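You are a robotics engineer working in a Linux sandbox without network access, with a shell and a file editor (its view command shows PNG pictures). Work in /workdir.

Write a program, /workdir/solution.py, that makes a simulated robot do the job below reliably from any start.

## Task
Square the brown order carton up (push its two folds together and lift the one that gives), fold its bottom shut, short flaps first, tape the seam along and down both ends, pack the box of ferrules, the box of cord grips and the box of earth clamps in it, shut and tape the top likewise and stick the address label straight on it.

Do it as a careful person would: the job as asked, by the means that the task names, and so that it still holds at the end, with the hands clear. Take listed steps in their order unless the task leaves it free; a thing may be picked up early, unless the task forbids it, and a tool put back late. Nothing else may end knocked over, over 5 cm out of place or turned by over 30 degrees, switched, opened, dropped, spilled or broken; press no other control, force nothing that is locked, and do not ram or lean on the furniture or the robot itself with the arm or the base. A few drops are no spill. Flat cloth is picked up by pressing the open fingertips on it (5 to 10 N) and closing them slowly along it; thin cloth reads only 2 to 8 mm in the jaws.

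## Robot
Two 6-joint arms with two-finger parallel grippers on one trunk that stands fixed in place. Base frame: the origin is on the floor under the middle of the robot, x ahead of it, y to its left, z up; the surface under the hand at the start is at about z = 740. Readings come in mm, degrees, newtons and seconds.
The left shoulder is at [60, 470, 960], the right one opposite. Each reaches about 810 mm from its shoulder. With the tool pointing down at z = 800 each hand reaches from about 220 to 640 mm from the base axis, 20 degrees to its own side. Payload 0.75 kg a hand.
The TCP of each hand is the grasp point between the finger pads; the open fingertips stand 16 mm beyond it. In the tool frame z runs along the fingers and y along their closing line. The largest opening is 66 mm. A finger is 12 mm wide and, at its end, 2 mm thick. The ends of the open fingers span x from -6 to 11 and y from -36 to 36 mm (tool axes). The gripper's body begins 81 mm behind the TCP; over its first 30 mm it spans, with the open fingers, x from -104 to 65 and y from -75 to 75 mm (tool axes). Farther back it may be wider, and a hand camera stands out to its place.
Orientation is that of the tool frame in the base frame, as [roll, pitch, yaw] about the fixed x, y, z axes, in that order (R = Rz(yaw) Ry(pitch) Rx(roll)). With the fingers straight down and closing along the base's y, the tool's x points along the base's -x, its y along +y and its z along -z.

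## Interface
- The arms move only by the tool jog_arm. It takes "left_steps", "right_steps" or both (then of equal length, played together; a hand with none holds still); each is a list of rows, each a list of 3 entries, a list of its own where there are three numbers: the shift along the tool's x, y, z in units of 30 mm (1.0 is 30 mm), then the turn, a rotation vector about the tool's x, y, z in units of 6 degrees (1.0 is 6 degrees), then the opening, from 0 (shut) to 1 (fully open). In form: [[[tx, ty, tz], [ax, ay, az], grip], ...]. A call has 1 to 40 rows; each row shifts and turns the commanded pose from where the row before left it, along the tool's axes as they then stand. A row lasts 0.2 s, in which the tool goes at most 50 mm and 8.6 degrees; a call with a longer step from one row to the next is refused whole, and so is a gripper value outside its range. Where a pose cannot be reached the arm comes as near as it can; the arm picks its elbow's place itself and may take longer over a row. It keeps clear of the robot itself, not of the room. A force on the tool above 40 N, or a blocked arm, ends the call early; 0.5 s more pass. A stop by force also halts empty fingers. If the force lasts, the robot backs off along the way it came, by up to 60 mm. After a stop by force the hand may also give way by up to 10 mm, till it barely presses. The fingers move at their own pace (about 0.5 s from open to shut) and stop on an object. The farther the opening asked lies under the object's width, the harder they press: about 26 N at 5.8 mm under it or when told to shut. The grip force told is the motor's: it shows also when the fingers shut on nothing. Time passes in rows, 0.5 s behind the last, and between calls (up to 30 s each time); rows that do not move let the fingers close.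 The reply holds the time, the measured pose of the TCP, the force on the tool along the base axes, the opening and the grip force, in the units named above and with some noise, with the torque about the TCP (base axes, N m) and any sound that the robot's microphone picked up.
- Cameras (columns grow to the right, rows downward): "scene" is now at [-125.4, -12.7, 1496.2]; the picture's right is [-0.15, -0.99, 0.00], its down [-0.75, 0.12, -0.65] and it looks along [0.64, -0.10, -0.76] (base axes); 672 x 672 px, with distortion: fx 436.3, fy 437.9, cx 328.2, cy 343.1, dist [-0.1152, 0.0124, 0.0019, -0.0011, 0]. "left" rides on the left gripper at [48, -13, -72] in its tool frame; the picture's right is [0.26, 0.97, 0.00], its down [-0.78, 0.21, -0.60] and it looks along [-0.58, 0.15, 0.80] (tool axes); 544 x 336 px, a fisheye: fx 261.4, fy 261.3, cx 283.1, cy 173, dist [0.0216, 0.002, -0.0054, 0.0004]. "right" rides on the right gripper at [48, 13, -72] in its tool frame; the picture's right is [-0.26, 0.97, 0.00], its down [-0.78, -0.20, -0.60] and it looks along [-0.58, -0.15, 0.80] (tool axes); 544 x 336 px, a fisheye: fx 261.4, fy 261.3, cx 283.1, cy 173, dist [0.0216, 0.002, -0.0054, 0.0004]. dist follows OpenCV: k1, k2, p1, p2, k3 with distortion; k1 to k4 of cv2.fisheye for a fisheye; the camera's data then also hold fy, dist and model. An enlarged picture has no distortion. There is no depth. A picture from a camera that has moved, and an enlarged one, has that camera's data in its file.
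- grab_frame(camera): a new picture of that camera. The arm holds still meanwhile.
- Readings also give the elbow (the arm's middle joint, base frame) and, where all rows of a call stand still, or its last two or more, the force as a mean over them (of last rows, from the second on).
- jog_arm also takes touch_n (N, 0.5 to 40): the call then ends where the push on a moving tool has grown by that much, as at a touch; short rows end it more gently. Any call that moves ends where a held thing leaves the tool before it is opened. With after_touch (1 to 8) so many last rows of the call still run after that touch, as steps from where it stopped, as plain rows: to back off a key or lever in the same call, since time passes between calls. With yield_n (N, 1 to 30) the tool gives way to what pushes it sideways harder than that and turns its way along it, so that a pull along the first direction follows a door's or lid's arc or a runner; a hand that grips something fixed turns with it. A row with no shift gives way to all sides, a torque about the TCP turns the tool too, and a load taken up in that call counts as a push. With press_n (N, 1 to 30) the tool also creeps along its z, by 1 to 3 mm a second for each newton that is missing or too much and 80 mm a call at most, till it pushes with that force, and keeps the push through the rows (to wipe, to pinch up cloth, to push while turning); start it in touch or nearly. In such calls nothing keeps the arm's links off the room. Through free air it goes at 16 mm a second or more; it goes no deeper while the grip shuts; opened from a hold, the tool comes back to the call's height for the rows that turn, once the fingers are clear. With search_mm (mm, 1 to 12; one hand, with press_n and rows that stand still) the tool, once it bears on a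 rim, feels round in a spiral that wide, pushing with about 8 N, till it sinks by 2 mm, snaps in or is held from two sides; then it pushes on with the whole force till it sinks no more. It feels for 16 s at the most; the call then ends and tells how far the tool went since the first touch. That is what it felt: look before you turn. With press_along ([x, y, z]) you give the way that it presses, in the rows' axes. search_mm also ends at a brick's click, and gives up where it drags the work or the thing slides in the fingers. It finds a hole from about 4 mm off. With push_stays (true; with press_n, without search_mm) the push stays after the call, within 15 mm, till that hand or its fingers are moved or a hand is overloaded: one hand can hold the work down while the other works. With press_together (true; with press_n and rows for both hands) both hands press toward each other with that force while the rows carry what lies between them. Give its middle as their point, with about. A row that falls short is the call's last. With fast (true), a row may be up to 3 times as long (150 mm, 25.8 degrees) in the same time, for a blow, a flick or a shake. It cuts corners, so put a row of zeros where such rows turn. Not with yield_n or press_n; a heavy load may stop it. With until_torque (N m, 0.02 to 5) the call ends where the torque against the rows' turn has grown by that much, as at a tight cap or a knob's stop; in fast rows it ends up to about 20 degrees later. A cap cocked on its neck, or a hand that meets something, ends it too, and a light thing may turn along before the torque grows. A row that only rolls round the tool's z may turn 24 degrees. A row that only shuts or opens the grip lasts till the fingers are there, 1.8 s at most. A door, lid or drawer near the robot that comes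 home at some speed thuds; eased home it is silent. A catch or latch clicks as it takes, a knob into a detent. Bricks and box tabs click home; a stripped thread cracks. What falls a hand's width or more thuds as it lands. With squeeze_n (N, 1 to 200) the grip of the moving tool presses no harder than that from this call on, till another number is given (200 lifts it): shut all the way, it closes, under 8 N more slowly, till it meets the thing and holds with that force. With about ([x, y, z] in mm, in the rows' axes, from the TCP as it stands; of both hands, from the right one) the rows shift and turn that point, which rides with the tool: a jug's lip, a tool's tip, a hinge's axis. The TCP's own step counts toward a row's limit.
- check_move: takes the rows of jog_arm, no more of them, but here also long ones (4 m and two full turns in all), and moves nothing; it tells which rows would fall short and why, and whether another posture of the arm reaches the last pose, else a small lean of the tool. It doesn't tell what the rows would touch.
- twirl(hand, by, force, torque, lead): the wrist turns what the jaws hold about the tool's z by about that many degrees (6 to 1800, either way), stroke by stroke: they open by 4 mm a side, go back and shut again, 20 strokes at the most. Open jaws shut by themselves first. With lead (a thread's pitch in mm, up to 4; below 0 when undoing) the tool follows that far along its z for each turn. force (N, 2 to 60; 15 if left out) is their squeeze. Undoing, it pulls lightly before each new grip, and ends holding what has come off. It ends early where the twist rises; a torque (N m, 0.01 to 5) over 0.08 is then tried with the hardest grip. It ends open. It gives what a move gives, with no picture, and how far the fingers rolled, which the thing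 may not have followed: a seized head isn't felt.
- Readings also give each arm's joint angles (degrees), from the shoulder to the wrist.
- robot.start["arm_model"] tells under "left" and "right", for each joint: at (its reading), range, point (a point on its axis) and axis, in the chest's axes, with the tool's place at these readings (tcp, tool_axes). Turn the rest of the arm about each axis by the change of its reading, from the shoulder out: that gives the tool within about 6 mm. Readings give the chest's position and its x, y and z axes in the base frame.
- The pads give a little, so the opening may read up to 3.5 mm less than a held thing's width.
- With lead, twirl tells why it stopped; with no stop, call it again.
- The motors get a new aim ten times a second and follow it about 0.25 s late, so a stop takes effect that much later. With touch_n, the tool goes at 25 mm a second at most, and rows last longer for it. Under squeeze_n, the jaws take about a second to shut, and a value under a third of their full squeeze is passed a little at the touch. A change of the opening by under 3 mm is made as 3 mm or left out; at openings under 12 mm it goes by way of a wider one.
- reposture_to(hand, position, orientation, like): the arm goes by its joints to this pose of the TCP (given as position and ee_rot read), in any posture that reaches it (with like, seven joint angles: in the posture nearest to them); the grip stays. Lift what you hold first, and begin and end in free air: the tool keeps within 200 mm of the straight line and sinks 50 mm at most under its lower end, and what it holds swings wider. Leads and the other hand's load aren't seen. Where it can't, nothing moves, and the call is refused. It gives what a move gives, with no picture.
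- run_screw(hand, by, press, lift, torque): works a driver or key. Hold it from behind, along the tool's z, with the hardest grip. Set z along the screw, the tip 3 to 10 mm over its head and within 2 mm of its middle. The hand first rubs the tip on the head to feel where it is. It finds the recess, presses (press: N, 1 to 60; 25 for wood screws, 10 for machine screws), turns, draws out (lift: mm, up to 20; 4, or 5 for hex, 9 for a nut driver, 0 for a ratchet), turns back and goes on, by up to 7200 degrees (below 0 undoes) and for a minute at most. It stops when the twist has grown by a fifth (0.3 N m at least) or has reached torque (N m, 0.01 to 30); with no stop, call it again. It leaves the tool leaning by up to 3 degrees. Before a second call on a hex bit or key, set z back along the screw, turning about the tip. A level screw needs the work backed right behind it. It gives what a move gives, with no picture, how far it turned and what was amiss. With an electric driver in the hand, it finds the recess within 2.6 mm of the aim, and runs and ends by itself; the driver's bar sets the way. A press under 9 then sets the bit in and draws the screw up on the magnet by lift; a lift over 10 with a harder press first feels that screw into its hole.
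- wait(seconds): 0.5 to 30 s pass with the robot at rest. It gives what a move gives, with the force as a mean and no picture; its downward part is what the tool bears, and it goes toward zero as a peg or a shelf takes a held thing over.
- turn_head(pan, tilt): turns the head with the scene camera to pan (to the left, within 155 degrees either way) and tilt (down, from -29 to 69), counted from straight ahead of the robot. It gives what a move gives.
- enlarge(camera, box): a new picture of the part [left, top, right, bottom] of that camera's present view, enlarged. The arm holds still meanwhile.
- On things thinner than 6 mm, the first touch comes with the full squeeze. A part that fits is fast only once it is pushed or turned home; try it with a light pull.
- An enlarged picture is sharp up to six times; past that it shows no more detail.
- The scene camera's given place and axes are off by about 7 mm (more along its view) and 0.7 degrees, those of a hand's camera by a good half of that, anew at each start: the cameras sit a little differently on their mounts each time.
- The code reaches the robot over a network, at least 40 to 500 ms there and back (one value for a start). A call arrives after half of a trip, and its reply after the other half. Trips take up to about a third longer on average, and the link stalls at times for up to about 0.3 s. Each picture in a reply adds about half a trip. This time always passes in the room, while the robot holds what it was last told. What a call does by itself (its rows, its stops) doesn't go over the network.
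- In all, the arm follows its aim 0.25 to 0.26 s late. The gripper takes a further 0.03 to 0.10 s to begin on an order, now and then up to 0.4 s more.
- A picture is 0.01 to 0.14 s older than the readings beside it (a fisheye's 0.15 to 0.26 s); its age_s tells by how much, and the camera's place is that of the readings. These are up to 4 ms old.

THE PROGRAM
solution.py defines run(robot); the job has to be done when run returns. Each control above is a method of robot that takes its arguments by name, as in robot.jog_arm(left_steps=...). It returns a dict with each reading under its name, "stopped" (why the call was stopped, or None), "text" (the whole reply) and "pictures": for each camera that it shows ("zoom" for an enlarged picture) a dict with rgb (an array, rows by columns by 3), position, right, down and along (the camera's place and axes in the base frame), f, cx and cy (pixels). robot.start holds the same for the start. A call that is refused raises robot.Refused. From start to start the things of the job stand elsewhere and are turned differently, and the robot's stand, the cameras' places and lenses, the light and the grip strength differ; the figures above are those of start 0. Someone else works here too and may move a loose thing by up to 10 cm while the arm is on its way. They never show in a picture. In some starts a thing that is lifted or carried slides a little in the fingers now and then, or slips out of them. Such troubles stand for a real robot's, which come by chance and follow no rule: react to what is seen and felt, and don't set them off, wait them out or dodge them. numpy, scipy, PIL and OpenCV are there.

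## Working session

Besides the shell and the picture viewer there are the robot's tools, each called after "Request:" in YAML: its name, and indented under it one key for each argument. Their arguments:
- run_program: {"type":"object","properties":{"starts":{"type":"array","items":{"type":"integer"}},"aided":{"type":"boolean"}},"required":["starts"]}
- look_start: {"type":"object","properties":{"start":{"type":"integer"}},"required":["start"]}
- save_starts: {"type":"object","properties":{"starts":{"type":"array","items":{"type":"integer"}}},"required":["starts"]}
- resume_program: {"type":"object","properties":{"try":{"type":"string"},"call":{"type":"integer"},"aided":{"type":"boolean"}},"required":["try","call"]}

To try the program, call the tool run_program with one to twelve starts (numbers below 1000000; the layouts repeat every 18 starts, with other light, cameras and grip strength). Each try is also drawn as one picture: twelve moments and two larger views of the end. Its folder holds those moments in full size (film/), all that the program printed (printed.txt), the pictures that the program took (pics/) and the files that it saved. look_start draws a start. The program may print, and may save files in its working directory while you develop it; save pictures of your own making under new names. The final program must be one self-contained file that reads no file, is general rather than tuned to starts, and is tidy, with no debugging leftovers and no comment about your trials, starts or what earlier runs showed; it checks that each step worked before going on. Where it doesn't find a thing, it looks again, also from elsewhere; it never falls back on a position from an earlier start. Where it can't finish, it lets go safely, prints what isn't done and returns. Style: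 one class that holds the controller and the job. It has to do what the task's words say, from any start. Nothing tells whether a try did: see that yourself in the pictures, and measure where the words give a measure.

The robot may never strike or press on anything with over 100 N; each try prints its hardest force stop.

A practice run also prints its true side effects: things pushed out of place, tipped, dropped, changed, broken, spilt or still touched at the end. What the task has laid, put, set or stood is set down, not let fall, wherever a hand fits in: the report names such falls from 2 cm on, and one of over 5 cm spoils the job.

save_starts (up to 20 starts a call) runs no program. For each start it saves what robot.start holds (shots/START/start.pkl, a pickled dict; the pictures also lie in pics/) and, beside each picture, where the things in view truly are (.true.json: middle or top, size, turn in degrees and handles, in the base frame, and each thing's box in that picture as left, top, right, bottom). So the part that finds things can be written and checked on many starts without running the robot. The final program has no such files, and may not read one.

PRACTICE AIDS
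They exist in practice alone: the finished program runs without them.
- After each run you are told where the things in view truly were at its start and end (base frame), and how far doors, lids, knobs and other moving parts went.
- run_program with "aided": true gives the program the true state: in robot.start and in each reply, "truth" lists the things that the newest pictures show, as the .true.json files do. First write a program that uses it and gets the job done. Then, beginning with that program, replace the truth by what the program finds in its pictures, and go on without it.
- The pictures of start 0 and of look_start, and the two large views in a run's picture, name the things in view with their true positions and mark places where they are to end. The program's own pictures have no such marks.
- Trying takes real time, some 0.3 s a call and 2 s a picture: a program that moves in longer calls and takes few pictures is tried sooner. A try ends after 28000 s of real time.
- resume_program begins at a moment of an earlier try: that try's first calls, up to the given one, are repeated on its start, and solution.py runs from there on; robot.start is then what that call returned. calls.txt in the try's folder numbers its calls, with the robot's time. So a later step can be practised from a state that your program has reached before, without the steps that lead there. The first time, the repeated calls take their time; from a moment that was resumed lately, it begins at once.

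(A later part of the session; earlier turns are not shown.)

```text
truly, at the end (base frame, mm): brown order carton middle [347.0, -79.0, 797.0], turned -5.0 degrees; box of ferrules middle [414.0, -149.0, 768.0], turned -95.0 degrees; brown order carton inside top [341.0, -151.0, 748.0], turned -5.0 degrees; box of cord grips middle [357.0, -138.0, 768.0], turned 87.0 degrees; box of earth clamps middle [294.0, -144.0, 767.0], turned 88.0 degrees; address label middle [349.0, -118.0, 855.0], turned -97.0 degrees; brown order carton back top flap middle [344.0, -187.0, 853.0], turned to 89.4 degrees (shut 90.0, open 0.0); green tape gun middle [472.0, -437.0, 769.0], turned 1.0 degrees; brown order carton back wall middle [341.0, -223.0, 797.0], turned to 92.7 degrees (shut 90.0, open 0.0); brown order carton left top flap middle [278.0, -144.0, 849.0], turned to 90.0 degrees (shut 90.0, open 0.0); brown order carton right top flap middle [410.0, -158.0, 849.0], turned to 90.0 degrees (shut 90.0, open 0.0); brown order carton front top flap middle [344.0, -115.0, 853.0], turned to 90.3 degrees (shut 90.0, open 0.0); label feeder middle [575.0, 338.0, 777.0], turned -90.0 degrees; brown order carton left wall middle [242.0, -143.0, 797.0], turned to 87.3 degrees (shut 90.0, open 0.0); brown order carton back bottom flap middle [344.0, -187.0, 742.0], turned to 90.0 degrees (shut 90.0, open 0.0); brown order carton right wall middle [445.0, -159.0, 797.0], turned to 87.3 degrees (shut 90.0, open 0.0)
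truly, parts that move: brown order carton left bottom flap turns from 90 (shut) to 0 (open) degrees: 0 at the start, 0 to 158.3 on the way, 89.7 at the end; brown order carton front bottom flap turns from 90 (shut) to 0 (open) degrees: 0 at the start, 0 to 90.4 on the way, 90 at the end; brown order carton back bottom flap turns from 90 (shut) to 0 (open) degrees: 0 at the start, -10.4 to 90.7 on the way, 90 at the end; brown order carton left wall turns from 90 (shut) to 0 (open) degrees: 2 at the start, 2 to 135 on the way, 87.3 at the end; brown order carton back wall turns from 90 (shut) to 0 (open) degrees: 178 at the start, 45 to 178 on the way, 92.7 at the end; brown order carton left top flap turns from 90 (shut) to 0 (open) degrees: 0 at the start, -2.8 to 150.4 on the way, 90 at the end; brown order carton front top flap turns from 90 (shut) to 0 (open) degrees: 0 at the start, -0.7 to 90.4 on the way, 90.3 at the end; brown order carton right bottom flap turns from 90 (shut) to 0 (open) degrees: -0 at the start, -0 to 160.4 on the way, 89.7 at the end
stage 15 real 2210
FAILED #686 the carton is not to be seen as expected [('stick_label', 1736), ('locate', 913)]
FAILED #688 the carton is not to be seen as expected [('stick_label', 1719), ('locate', 913)]
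FAILED #690 the carton is not to be seen as expected [('stick_label', 1719), ('locate', 913)]

start 29: the program ran to its end; ended at 1515 s after 671 calls; force stops 0; side effects: none; picture: runs/097_start29/film.png
truly, at the start (base frame, mm): brown order carton middle [381.0, -2.0, 742.0], turned -110.0 degrees; box of ferrules middle [299.0, 215.0, 765.0], turned -87.0 degrees; brown order carton inside top [335.0, 15.0, 813.0], turned -110.0 degrees; box of cord grips middle [391.0, 215.0, 766.0], turned -94.0 degrees; box of earth clamps middle [483.0, 215.0, 764.0], turned -88.0 degrees; address label middle [508.0, 384.0, 815.0], turned -93.0 degrees; brown order carton back wall middle [332.0, -133.0, 751.0], turned to 178.0 degrees (shut 90.0, open 0.0); label feeder middle [541.0, 382.0, 777.0], turned -93.0 degrees; brown order carton back bottom flap middle [247.0, -101.0, 751.0], turned to 0.0 degrees (shut 90.0, open 0.0); brown order carton back top flap middle [418.0, -165.0, 751.0], turned to 0.0 degrees (shut 90.0, open 0.0); brown order carton left wall middle [392.0, 26.0, 748.0], turned to 2.0 degrees (shut 90.0, open 0.0); brown order carton front bottom flap middle [296.0, 30.0, 742.0], turned to 0.0 degrees (shut 90.0, open 0.0); brown order carton front top flap middle [467.0, -34.0, 742.0], turned to 0.0 degrees (shut 90.0, open 0.0); brown order carton left bottom flap middle [310.0, 57.0, 748.0], turned to 0.0 degrees (shut 90.0, open 0.0); brown order carton left top flap middle [474.0, -4.0, 748.0], turned to 0.0 degrees (shut 90.0, open 0.0); order tray middle [391.0, 215.0, 745.0], turned -90.0 degrees
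truly, at the end (base frame, mm): brown order carton middle [378.0, -75.0, 797.0], turned -6.0 degrees; box of ferrules middle [446.0, -145.0, 768.0], turned -94.0 degrees; brown order carton inside top [371.0, -146.0, 748.0], turned -6.0 degrees; box of cord grips middle [390.0, -134.0, 768.0], turned 86.0 degrees; box of earth clamps middle [328.0, -132.0, 767.0], turned -94.0 degrees; address label middle [375.0, -115.0, 855.0], turned -97.0 degrees; green tape gun middle [422.0, -369.0, 769.0], turned 5.0 degrees; brown order carton back top flap middle [373.0, -183.0, 853.0], turned to 89.5 degrees (shut 90.0, open 0.0); brown order carton back wall middle [369.0, -219.0, 797.0], turned to 92.7 degrees (shut 90.0, open 0.0); brown order carton left top flap middle [308.0, -138.0, 849.0], turned to 90.0 degrees (shut 90.0, open 0.0); label feeder middle [541.0, 382.0, 777.0], turned -93.0 degrees; brown order carton right top flap middle [439.0, -156.0, 849.0], turned to 90.0 degrees (shut 90.0, open 0.0); brown order carton front top flap middle [375.0, -111.0, 853.0], turned to 90.3 degrees (shut 90.0, open 0.0); orange work t-shirt middle [573.0, 619.0, 780.0], its own corners (two of the hem, then the upper outer ends) [[451.0, 622.0, 742.0], [582.0, 631.0, 742.0], [475.0, 506.0, 749.0], [488.0, 683.0, 741.0]], the middle of its top edge [688.0, 593.0, 745.0], 14% lying open; brown order carton left wall middle [272.0, -136.0, 797.0], turned to 87.3 degrees (shut 90.0, open 0.0); order tray middle [391.0, 215.0, 745.0], turned -90.0 degrees
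truly, parts that move: brown order carton back wall turns from 90 (shut) to 0 (open) degrees: 178 at the start, 45 to 178 on the way, 92.7 at the end; brown order carton back bottom flap turns from 90 (shut) to 0 (open) degrees: 0 at the start, -10.6 to 90.8 on the way, 90 at the end; brown order carton back top flap turns from 90 (shut) to 0 (open) degrees: 0 at the start, -1.4 to 90.4 on the way, 89.5 at the end; brown order carton left wall turns from 90 (shut) to 0 (open) degrees: 2 at the start, 2 to 135 on the way, 87.3 at the end; brown order carton front bottom flap turns from 90 (shut) to 0 (open) degrees: 0 at the start, -0.4 to 90.4 on the way, 90 at the end; brown order carton front top flap turns from 90 (shut) to 0 (open) degrees: 0 at the start, 0 to 90.5 on the way, 90.3 at the end; brown order carton left bottom flap turns from 90 (shut) to 0 (open) degrees: 0 at the start, 0 to 158.2 on the way, 89.7 at the end; brown order carton left top flap turns from 90 (shut) to 0 (open) degrees: 0 at the start, -2.3 to 150 on the way, 90 at the end
stage 16 real 2141
FAILED #538 a hand was stopped [('turn_round', 1454), ('swivel', 1443), ('move', 406)]
```

```bash
cd /workdir; ls; wc -l src/*.py job.py; cat solution.py; ls runs | tail -15
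```

```text
__pycache__
build.sh
ck
dev.py
harness.py
job.py
lg
mont.py
pics
runs
shots
solution.py
src
start0
states
t1.py
tapelib.py
v
   271 src/a_head.py
   279 src/b_motion.py
   145 src/c_calib.py
   104 src/d_vision.py
   162 src/e_survey.py
   129 src/f_square.py
   131 src/g_flaps.py
   168 src/h_tape.py
   104 src/i_turn.py
   146 src/j_pack.py
   100 src/k_label.py
    60 src/z_run.py
  1799 job.py
  3598 total
import sys; sys.path.insert(0,'/workdir')
from harness import *
def run(robot):
    d=Dev(robot); d.verbose=('put_in','stick_label','lay_label','take_label','sweep','hold_flaps','take_box'); d.go(tries=3)
094_start33
095_start24
096_start24
097_start18
097_start19
097_start21
097_start22
097_start23
097_start24
097_start28
097_start29
097_start30
097_start31
097_start33
097_start8
```

```bash
cd /workdir; cat src/a_head.py src/b_motion.py
```

```text
"""Squares up, tapes, packs, shuts and labels an order carton with two soft arms.

Lengths are in mm, angles in degrees, forces in N, all in the base frame.  A hand's pose is the
place of its fingertips and the axes of its tool.
"""
import functools
import itertools
import re

import cv2
import numpy as np
from scipy.optimize import least_squares
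from scipy.spatial.distance import cdist
from scipy.spatial.transform import Rotation

X, Y, Z = np.eye(3)
SIDE = {'left': 1, 'right': -1}
TABLE = 740.0
TAPING_YAW = -10
TIP = np.array([2.0, 0.0, 16.0])
LIMITS = np.array([[-172, 172], [-100, 68], [6, 174], [-172, 172], [-102, 122], [-172, 172]], float)
STIFFNESS = np.array([75, 270, 110, 58, 70, 8.0])
SAG = np.array([0, -0.32, 0.36, 0, 0, 0])
FRICTION = np.array([0.08, 0.09, 0.37, 0.14, 0.18, 0.11])
DRAG = np.array([0, 0.58, 0, 0, 0, 0])
JOINT_STEP = np.array([4.5, 4.5, 5.5, 7, 7, 7])
PARK = np.array([0, -22, 110, 0, 92, 0.0])
SURVEY_POSTURES = ((67, 23, 100, -68, 33, -59), (75, 27, 91, -59, 78, -117), (52, 48, 54, -46, 109, -114),
                   (69, 53, 48, -53, 106, -76), (40, 36, 60, 10, 95, 103), (43, 45, 60, 60, 75, 27),
                   (10, 12, 114, 65, 57, 88), (-5, 20, 102, 58, 85, 70))
WOOD = np.array([205, 165, 105.0])
ROLLER = np.array([141.5, -50.5, 0])
BOXES = {'ferrules': (100, 50, 42), 'cord grips': (85, 55, 45), 'earth clamps': (110, 48, 40)}


def vec(*parts):
    return np.array(parts, float)


def norm(v):
    return float(np.linalg.norm(v))


def unit(v):
    return v / norm(v)


def sind(angle):
    return np.sin(np.radians(angle))


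def cosd(angle):
    return np.cos(np.radians(angle))


def heading(angle):
    return vec(cosd(angle), sind(angle), 0)


def bearing(v):
    return float(np.degrees(np.arctan2(v[1], v[0])))


def wrap(angle, period=360):
    return (angle + period / 2) % period - period / 2


def level(point, z):
    return vec(point[0], point[1], z)


def spin(vector):
    """The rotation matrix of a rotation vector."""
    return cv2.Rodrigues(np.radians(np.asarray(vector, float)))[0]


def turn_of(matrix):
    return np.degrees(Rotation.from_matrix(matrix).as_rotvec())


def frame(z, x):
    """Tool axes with the fingers along z and the hand camera on the side of x."""
    z = unit(z)
    x = unit(x - z * (x @ z))
    return np.column_stack([x, np.cross(z, x), z])


def lattice(*axes):
    return np.stack(np.meshgrid(*axes, indexing='ij'), -1).reshape(-1, len(axes)).astype(float)


GUN_PARTS = (np.array([vec(35, 7.5, z) + 55 * heading(angle) for angle in range(0, 360, 15) for z in (-24, 24)]),
             lattice((-153, -93, -33), (-29, -3), (-20, 16)),
             np.array([middle + 15 * heading(angle) + z * Z for middle in (vec(32, -35, 0), ROLLER)
                       for angle in range(0, 360, 30) for z in (-24, 24)]))


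def arm_chain(hand, q):
    """Fingertips, tool axes, and a point and the direction of each joint's axis."""
    sign = -SIDE[hand]
    shoulder = vec(60, 470 * SIDE[hand], 960)
    waist = spin(Z * sign * q[0])
    elbow = shoulder + waist @ spin(Y * q[1]) @ vec(60, 0, 300)
    forearm = waist @ spin(Y * (q[1] + q[2] - 90))
    wrist = elbow + 300 * forearm[:, 0]
    bent = forearm @ spin(X * sign * q[3]) @ spin(Y * q[4])
    axes = bent @ spin(X * sign * q[5]) @ np.column_stack([-Z, Y, X])
    points = np.array([shoulder, shoulder, elbow, wrist, wrist, wrist])
    directions = np.array([sign * Z, waist[:, 1], waist[:, 1], sign * forearm[:, 0], bent[:, 1], sign * bent[:, 0]])
    return wrist + axes @ (TIP + 199.7 * Z), axes, points, directions


def forward(hand, q):
    return arm_chain(hand, q)[:2]


def inverse(hand, tip, axes, flipped=None):
    """Joint angles for a pose, or None where it is out of reach.  The wrist is flipped if that turns it less."""
    sign = -SIDE[hand]
    wrist = tip - axes @ (TIP + 199.7 * Z) - vec(60, 470 * SIDE[hand], 960)
    span, upper = norm(wrist), np.hypot(60, 300)
    if not 40 < span < upper + 298:
        return None
    rise = np.degrees(np.arcsin(wrist[2] / span) + np.arccos((upper ** 2 + span ** 2 - 300 ** 2) / (2 * upper * span)))
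    pitch = 180 - rise - np.degrees(np.arccos((upper ** 2 + 300 ** 2 - span ** 2) / (600 * upper)))
    shoulder = 90 - rise - np.degrees(np.arctan2(60, 300))
    rest = (spin(Z * bearing(wrist)) @ spin(Y * pitch)).T @ axes @ np.column_stack([-Z, Y, X]).T
    roll, twist = np.degrees(np.arctan2([rest[1, 0], rest[0, 1]], [-rest[2, 0], rest[0, 2]]))
    bend = np.degrees(np.arccos(np.clip(rest[0, 0], -1, 1)))
    if abs(roll) > 115 if flipped is None else flipped:
        roll, bend, twist = wrap(roll + 180), -bend, wrap(twist + 180)
    q = vec(sign * bearing(wrist), shoulder, pitch - shoulder + 90, sign * roll, bend, sign * twist)
    return q if np.all((q > LIMITS[:, 0]) & (q < LIMITS[:, 1])) else None


def nearest(hand, tip, axes, near):
    """The joint angles for a pose that the arm gets to from near without swinging its wrist round, or None."""
    found = [q for q in (inverse(hand, tip, axes, flipped) for flipped in (False, True))
             if q is not None and abs(q - near)[[3, 5]].max() < 100]
    return min(found, key=lambda q: norm(q - near), default=None)


def joint_line(start, end, pace=1.0):
    count = int(np.max(abs(end - start) / JOINT_STEP) / pace) + 1
    return list(np.linspace(start, end, count + 1)[1:])


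@functools.lru_cache(None)
def hand_hull(hand, opening):
    """Points on the outside of a hand, from its fingertips in the tool's axes."""
    parts = [lattice((-18, 22), np.linspace(-75, 75, 7), (-72, -98)), lattice((-40, 12), (-28, 28), (-110, -130)),
             lattice((43, 59), -13 * SIDE[hand] + vec(-9, 9), (-72, -90))]
    parts += [lattice((x,), (-22, 0, 22), (z,)) for x, z in ((-102, -93), (-113, -116), (-72, -136), (-62, -113))]
    parts += [np.array([33 * heading(a) + z * Z for a in range(0, 360, 45)]) for z in (-140, -175, -215)]
    for back, side in itertools.product((0, 15, 33, 50, 66), (-1, 1)):
        across = side * (opening / 2 + vec(0.09 * back, 2 + 0.38 * back))
        parts.append(lattice((-3.5 - 0.28 * back, 7.5 + 0.34 * back), across, (16 - back,)))
    return np.vstack(parts) - TIP


def project(camera, points):
    local = (points - camera['position']) @ camera['axes']
    x, y = local[..., 0] / local[..., 2], local[..., 1] / local[..., 2]
    if camera.get('model') == 'fisheye':
        angle = np.arctan2(np.hypot(local[..., 0], local[..., 1]), local[..., 2])
        gain = angle * np.polyval([*camera['dist'][::-1], 1], angle ** 2) / (np.hypot(x, y) + 1e-12)
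        x, y = x * gain, y * gain
    elif camera.get('model') == 'radial':
        k1, k2, p1, p2, k3 = camera['dist']
        r2 = x * x + y * y
        gain = np.polyval([k3, k2, k1, 1], r2)
        x, y = x * gain + 2 * p1 * x * y + p2 * (r2 + 2 * x * x), y * gain + p1 * (r2 + 2 * y * y) + 2 * p2 * x * y
    return np.stack([camera['f'] * x + camera['cx'], camera.get('fy', camera['f']) * y + camera['cy']], -1)


def fisheye_rays(camera, pixels):
    """Directions through pixels of a hand camera, in that camera's axes."""
    lens = np.array([[camera['f'], 0, camera['cx']], [0, camera['fy'], camera['cy']], [0, 0, 1]])
    flat = cv2.fisheye.undistortPoints(pixels.reshape(-1, 1, 2).astype(float), lens, np.array(camera['dist'], float))
    return np.c_[flat.reshape(-1, 2), np.ones(len(pixels))]


def on_height(origin, rays, z):
    return origin + rays * ((z - origin[2]) / rays[:, 2])[:, None]


def sample(image, pixels):
    """Interpolated values of an image at pixels; zero outside it."""
    flat = pixels.reshape(-1, 2).astype(np.float32)
    padded = np.vstack([flat, np.zeros((-len(flat) % 256, 2), np.float32)]).reshape(-1, 256, 2)
    values = cv2.remap(image, padded, None, cv2.INTER_LINEAR)
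    return values.reshape(-1, *image.shape[2:])[:len(flat)].reshape(*pixels.shape[:-1], *image.shape[2:])


def climb(score, start, steps, rounds=3):
    """A local maximum of score, by steps along each parameter that are halved round by round."""
    best = np.array(start, float)
    top = score(best)
    for size in 0.5 ** np.arange(rounds):
        for _ in range(12):
            before = top
            for i, sign in itertools.product(np.flatnonzero(steps), (1, -1)):
                trial = best.copy()
                trial[i] += sign * size * steps[i]
                value = score(trial)
                if value > top:
                    best, top = trial, value
            if top == before:
                break
    return best, top


def carton_axes(carton):
    """Columns: along the long walls, across them, and toward the end whose flaps are worked on."""
    ahead = heading(carton['yaw'])
    left = np.cross(Z, ahead)
    if carton['lie'] == 'side':
        return np.column_stack([Z, left, -ahead]) @ spin((90 - carton['angle']) * Z)
    return np.column_stack((-left, Z, -ahead) if carton['lie'] == 'tube' else (ahead, left, Z))


def carton_faces(carton):
    """The walls and flaps as (corner, side, side).  Flaps are counted near, left, far, right."""
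    slant = 70 * heading(carton['angle'])
    corners = [-100 * X - slant, -100 * X + slant, 100 * X + slant, 100 * X - slant]
    other = 90 if carton['lie'] in ('side', 'upright') else 0
    faces = []
    for i, corner in enumerate(corners):
        side = corners[(i + 1) % 4] - corner
        out, hinge = unit(np.cross(Z, side)), 55 if i % 2 else 51.2
        faces.append((corner + 3.5 * out - hinge * Z, side, 2 * hinge * Z))
        for end, fold in ((Z, carton['flaps'][i]), (-Z, other)):
            face = cosd(fold) * out + sind(fold) * end
            faces.append((corner + hinge * end + 3.5 * face + 2 * unit(side), side - 4 * unit(side),
                          70.5 * (cosd(fold) * end - sind(fold) * out)))
    height = {'tube': 3.5 + slant[1], 'legs': 126, 'side': 103.5, 'upright': 57.5}[carton['lie']]
    faces = np.array(faces) @ carton_axes(carton).T
    faces[:, 0] += level(carton['centre'], TABLE + height)
    return faces


def block_faces(top, yaw, size):
    length, width, height = (spin(Z * yaw) * size).T
    corner = top - (length + width) / 2
    return np.array([(corner, length, width), (corner, length, -height), (corner, width, -height),
                     (corner + width, length, -height), (corner + length, width, -height)])


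def spots_on(faces):
    return (faces[:, :1] + lattice((0.15, 0.5, 0.85), (0.2, 0.8)) @ faces[:, 1:]).reshape(-1, 3)


def outline(faces, eye, spacing=9):
    """Points and directions on those edges of the faces that can be seen from eye."""
    corner, first, second = faces[:, 0], faces[:, 1], faces[:, 2]
    starts = np.vstack([corner, corner, corner + first, corner + second])
    spans = np.vstack([first, second, second, first])
    lengths = np.linalg.norm(spans, axis=1)
    counts = np.round(lengths / spacing + 0.013).astype(int)
    edge = np.repeat(np.arange(len(counts)), counts)
    part = (np.arange(len(edge)) - np.repeat(np.cumsum(counts) - counts, counts) + 0.5) / counts[edge]
    points = starts[edge] + part[:, None] * spans[edge]
    dual = np.linalg.inv(np.stack([first, second, np.cross(first, second)], -1))
    origin = np.einsum('fij,fj->fi', dual, eye - corner)[:, None]
    rays = (points - eye) @ dual.transpose(0, 2, 1)
    depth = -origin[..., 2] / (rays[..., 2] + 1e-15)
    hits = origin[..., :2] + depth[..., None] * rays[..., :2]
    seen = ~((abs(hits - 0.5) < 0.515).all(-1) & (depth > 0) & (depth < 0.995)).any(0)
    return points[seen], (spans / np.maximum(lengths, 1e-9)[:, None])[edge][seen]


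class Packer:
    """The controller of both arms, what it sees, and the job.  A step that fails raises RuntimeError."""

    def __init__(self, robot):
        self.robot = robot
        self.now = robot.start
        self.offset = {hand: np.zeros(6) for hand in SIDE}
        self.trim = {hand: np.zeros(6) for hand in SIDE}
        self.slack = {hand: np.zeros(6) for hand in SIDE}
        self.aim = {hand: self.joints(hand) for hand in SIDE}
        self.goal = {hand: (self.joints(hand), 66.0, np.zeros(3)) for hand in SIDE}
        self.adrift = set(SIDE)
        self.carried = {hand: np.zeros((0, 3)) for hand in SIDE}
        self.lever = {hand: np.zeros(3) for hand in SIDE}
        self.load = {hand: (np.zeros(3), 0) for hand in SIDE}
        self.holding = dict.fromkeys(SIDE)
        self.boxes, self.packed = {}, []
        self.gun_home = None
        self.scene_error = np.zeros(6)
        self.tint = np.ones(3)
        self.card_hue = 33.2
        self.obstacles = {'platform': (vec(-325, 0, 833), 0, 500, 900), 'unknown': (vec(600, 0, 862), 0, 400, 900)}

    # ------------------------------------------------------------------ moving the arms

    def joints(self, hand):
        return np.delete(self.now[hand + '_joint angles'], 2) + self.offset[hand]

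    def pose(self, hand):
        return forward(hand, self.joints(hand))

    def target(self, hand):
        return forward(hand, self.goal[hand][0])

    def width(self, hand):
        return self.now[hand + '_grip_width']

    def deflection(self, hand, q, force):
        """How far the soft joints give under the arm's weight, its load and a push at the end of its lever."""
        tip, axes, points, directions = arm_chain(hand, q)
        middle, weight = self.load[hand]
        torques = sum(np.cross(directions, tip + axes @ place - points) @ push
                      for place, push in ((self.lever[hand], force), (middle, weight * Z), (-130 * Z, 4.7 * Z)))
        torques[1] += np.cross(directions[1], points[2] - points[1]) @ Z * 9.5
        return SAG + np.degrees(torques / 1000 / STIFFNESS)

    def miss(self, hand):
        """How far the end of the hand's lever is from where it should be."""
        (tip, axes), (to, onto) = self.pose(hand), self.target(hand)
        return tip - to + (axes - onto) @ self.lever[hand]

    def plan_rows(self, hand, path):
        """Rows along a path of (joints, opening, force), whether each is too long, and the state after it."""
        aim, slack = self.aim[hand], self.slack[hand]
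        q, _, force = self.goal[hand]
        last = q + self.deflection(hand, q, force)
        rows = []
        for step in path:
            give = self.deflection(hand, step[0], step[2])
            loaded = step[0] + give
            slack = np.clip(slack + (loaded - last) / 0.08, -1, 1)
            before, (tip, axes) = aim, forward(hand, aim)
            aim, last = loaded - self.offset[hand] + self.trim[hand] + (FRICTION + DRAG * abs(give)) * slack, loaded
            aim[4] = np.copysign(max(abs(aim[4]), 2), aim[4])
            to, onto = forward(hand, aim)
            shift, turn = axes.T @ (to - onto @ TIP - tip) + TIP, turn_of(axes.T @ onto)
            most = 2 if aim[4] * before[4] < 0 else 12
            long = norm(shift) > 49 or norm(turn) > 8.5 or np.delete(abs(aim - before), 4).max() > most
            rows.append(([(shift / 30).tolist(), (turn / 6).tolist(), float(np.clip(step[1] / 66, 0, 1))], long, step, aim, slack))
        return rows

    def play(self, paths):
        """Runs joint paths together.  False where a force or a limit ended them early."""
        count = max(map(len, paths.values()))
        paths = {hand: path + path[-1:] * (count - len(path)) for hand, path in paths.items()}
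        while count:
            rows = {hand: self.plan_rows(hand, path[:40]) for hand, path in paths.items()}
            steps = {hand + '_steps': [row[0] for row in planned] for hand, planned in rows.items()}
            long = [i for planned in rows.values() for i, row in enumerate(planned) if row[1]]
            if long:
                self.split_row(paths, min(long))
                count += 1
                if count > 600:
                    raise RuntimeError('a move could not be cut into rows')
                continue
            self.now = self.robot.jog_arm(**steps)
            text = self.now['text']
            stopped = bool(self.now['stopped']) or 'out of reach' in text
            done = min(count, 40)
            if stopped:
                row = re.search(r'row (\d+)', text)
                done = int(np.clip(int(row.group(1)), 1, done)) if row else done
            for hand, planned in rows.items():
                self.goal[hand], self.aim[hand], self.slack[hand] = planned[done - 1][2:]
            if stopped:
                self.adrift.update(paths)
                if 'held thing left' not in text:
                    self.aim.update({hand: self.joints(hand) - self.offset[hand] for hand in paths})
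                    self.goal.update({hand: (self.joints(hand), self.goal[hand][1], np.zeros(3)) for hand in paths})
                    return False
            paths = {hand: path[done:] for hand, path in paths.items()}
            count -= done
        return True

    def split_row(self, paths, index):
        for hand, path in paths.items():
            before = path[index - 1] if index else (self.aim[hand] + self.offset[hand] - self.trim[hand],
                                                    self.goal[hand][1], np.zeros(3))
            path.insert(index, tuple((a + b) / 2 for a, b in zip(before, path[index])))

    def move(self, speed=12, turn=5, rest=1, left=None, right=None):
        """Straight moves through waypoints (fingertips, axes[, opening[, force]]); None keeps a part."""
        ways = {hand: way if isinstance(way, list) else [way]
                for hand, way in (('left', left), ('right', right)) if way is not None}
        last = {hand: (*self.target(hand), *self.goal[hand][1:]) for hand in ways}
        paths = {hand: [] for hand in ways}
        for i in range(max(map(len, ways.values()))):
            ends = {}
            for hand, way in ways.items():
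                given = (*way[min(i, len(way) - 1)], None, None)
                ends[hand] = [old if new is None else new for old, new in zip(last[hand][:3], given)]
                ends[hand].append(np.zeros(3) if given[3] is None else given[3])
            count = int(np.ceil(max(max(norm(end[0] - last[hand][0]) / speed, norm(end[3] - last[hand][3]) / 3,
                                        norm(turn_of(end[1] @ last[hand][1].T)) / turn, 1)
                                    for hand, end in ends.items())))
            for (hand, end), part in itertools.product(ends.items(), np.arange(1, count + 1) / count):
                tip, axes, opening, force = last[hand]
                axes = spin(part * turn_of(end[1] @ axes.T)) @ axes
                q = nearest(hand, tip + part * (end[0] - tip), axes, (paths[hand] or [self.goal[hand]])[-1][0])
                if q is None:
                    raise RuntimeError(f'the {hand} hand cannot reach {np.round(end[0])}')
                paths[hand].append((q, opening + part * (end[2] - opening), force + part * (end[3] - force)))
            last = ends
        if not self.play({hand: path + path[-1:] * rest for hand, path in paths.items()}):
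            raise RuntimeError('a hand was stopped')

    def feel(self, hand, pose, way):
        """Presses lightly on a face that should be at a pose, and returns how much farther along a way it is."""
        for depth in (3, 6, 9, 12):
            self.move(3, rest=2, **{hand: (pose[0] + depth * way, pose[1])})
            if self.miss(hand) @ way < -2.2:
                break
        return (self.pose(hand)[0] - pose[0]) @ way

    def grip(self, hand, opening, rows=3):
        q, _, force = self.goal[hand]
        return self.play({hand: [(q, opening, force)] * rows})

    def settle(self, *hands, within=1.8):
        """Makes up for what is left of sag and friction, with the hands in free air."""
        for _ in range(3):
            off = [hand for hand in hands if norm(self.pose(hand)[0] - self.target(hand)[0]) > within]
            if not off:
                break
            for hand in off:
                error = self.goal[hand][0] - self.joints(hand)
                self.trim[hand] += 0.8 * error
                self.slack[hand] = np.where(abs(error) > 0.12, np.sign(error), self.slack[hand])
            self.play({hand: [self.goal[hand]] * 2 for hand in off})

    def anchor(self, hand):
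        """Gives the arm an absolute command, so that later rows start from a known one."""
        read = self.joints(hand) - self.offset[hand]
        tip, axes = forward(hand, read)
        try:
            self.now = self.robot.reposture_to(
                hand=hand, position=(tip - axes @ TIP).tolist(), like=np.insert(read, 2, 0).tolist(),
                orientation=Rotation.from_matrix(axes).as_euler('xyz', degrees=True).tolist())
        except self.robot.Refused:
            return
        self.aim[hand] = read
        self.adrift.discard(hand)

    # ------------------------------------------------------------------ free ways

    def body(self, hand, q, opening):
        """Points on a hand, its load and the underside of its forearm."""
        tip, axes, joints, _ = arm_chain(hand, q)
        points = np.vstack([hand_hull(hand, round(opening)), self.carried[hand]]) @ axes.T + tip
        return np.vstack([points, np.linspace(joints[2], joints[3], 6) - 35 * Z])

    def gap(self, points, ignore=()):
        """The least distance of some points from the things."""
        least = np.inf
        for name, (top, yaw, half_length, half_width) in self.obstacles.items():
            if name not in ignore:
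                local = (points - top) @ spin(Z * yaw)
                gaps = np.c_[abs(local[:, :2]) - (half_length, half_width), local[:, 2]]
                least = min(least, (np.linalg.norm(np.maximum(gaps, 0), axis=1) + np.minimum(gaps.max(1), 0)).min())
        return least

    def clearance(self, hand, q, opening, ignore=()):
        """The least distance of an arm from the table, the things and the other arm."""
        points = self.body(hand, q, opening)
        other = 'left' if hand == 'right' else 'right'
        return min(points[:, 2].min() - TABLE, self.gap(points, ignore),
                   cdist(points, self.body(other, *self.goal[other][:2])).min() - 20)

    def route(self, hand, end, opening, pace):
        """The shortest clear way of the joints, straight or by way of raised postures."""
        start = self.goal[hand][0]
        need = min(15, *(self.clearance(hand, q, opening) - 3 for q in (start, end)))

        def raised(q):
            tip, axes = forward(hand, q)
            found = [nearest(hand, tip + lift * Z + aside * SIDE[hand] * Y, axes, q)
                     for lift, aside in ((50, 0), (110, 0), (180, 0), (260, 0), (110, 80), (200, 120))]
            return [[]] + [[q] for q in found if q is not None]

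        ways = [[start, *first, *middle, *second, end]
                for first, second, middle in itertools.product(raised(start), raised(end), ([], [PARK]))]
        for way in sorted(ways, key=lambda way: np.max(abs(np.diff(way, axis=0)) / JOINT_STEP, axis=1).sum()):
            path = [q for a, b in zip(way, way[1:]) for q in joint_line(a, b, pace)]
            if all(self.clearance(hand, q, opening) >= need for q in path):
                return path
        raise RuntimeError(f'no clear way for the {hand} hand')

    def travel(self, pace=1.0, **ends):
        """Takes hands through free air to (fingertips, axes, opening[, flipped wrist]) or (joints, opening)."""
        for _ in range(3):
            paths = {}
            for hand, end in ends.items():
                q, opening = end if len(end) == 2 else (inverse(hand, end[0], end[1], *end[3:]), end[2])
                if q is None:
                    raise RuntimeError(f'the {hand} hand cannot reach {np.round(end[0])}')
                path = self.route(hand, q, max(opening, self.goal[hand][1]), pace)
                if hand in self.adrift or any(step[4] * self.goal[hand][0][4] < 0 for step in path):
                    self.anchor(hand)
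                self.trim[hand] = np.zeros(6)
                paths[hand] = [(step, opening, np.zeros(3)) for step in path + path[-1:]]
            if self.play(paths):
                self.adrift.update(hand for hand in ends if norm(self.pose(hand)[0] - self.target(hand)[0]) > 7)
                return
            if 'out of reach' not in self.now['text']:
                break
        raise RuntimeError('a hand was stopped on its way')

    def approach(self, find, plan, seen=None):
        """Takes hands to the poses planned for a thing, and anew if it has been moved meanwhile.

        Hands that hide the thing make way for a clear look.
        """
        thing = seen or find()
        for _ in range(3):
            ends, before, hidden = plan(thing), thing, False
            self.travel(**ends)
            try:
                thing = find()
            except RuntimeError:
                self.park(*ends)
                thing, hidden = find(), True
            if norm(thing['centre'] - before['centre']) < 10 and abs(wrap(thing['yaw'] - before['yaw'], 180)) < 7:
                if hidden:
                    self.travel(**ends)
                self.settle(*ends)
                return thing
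        raise RuntimeError('a thing does not stay where it is seen')

    def abroad(self, *hands):
        return [hand for hand in hands or SIDE if norm(self.goal[hand][0] - PARK) > 1]

    def park(self, *hands):
        if self.abroad(*hands):
            self.travel(**{hand: (PARK, 0 if self.holding[hand] else 66) for hand in self.abroad(*hands)})

    def best_posture(self, hand, choices, ignore=(), margin=8):
        """The first choice whose poses (fingertips, axes, opening) are all in reach and clear, else the clearest."""
        best = None
        for choice, poses in choices:
            joints = [inverse(hand, *pose[:2]) for pose in poses]
            if any(q is None or q[4] * np.sign(joints[0][4]) < 10 or q[2] < 25 for q in joints):
                continue
            gap = min(self.clearance(hand, q, pose[2], ignore) for q, pose in zip(joints, poses))
            if gap >= margin:
                return choice
            if gap > 0 and (best is None or gap > best[0]):
                best = (gap, choice)
```

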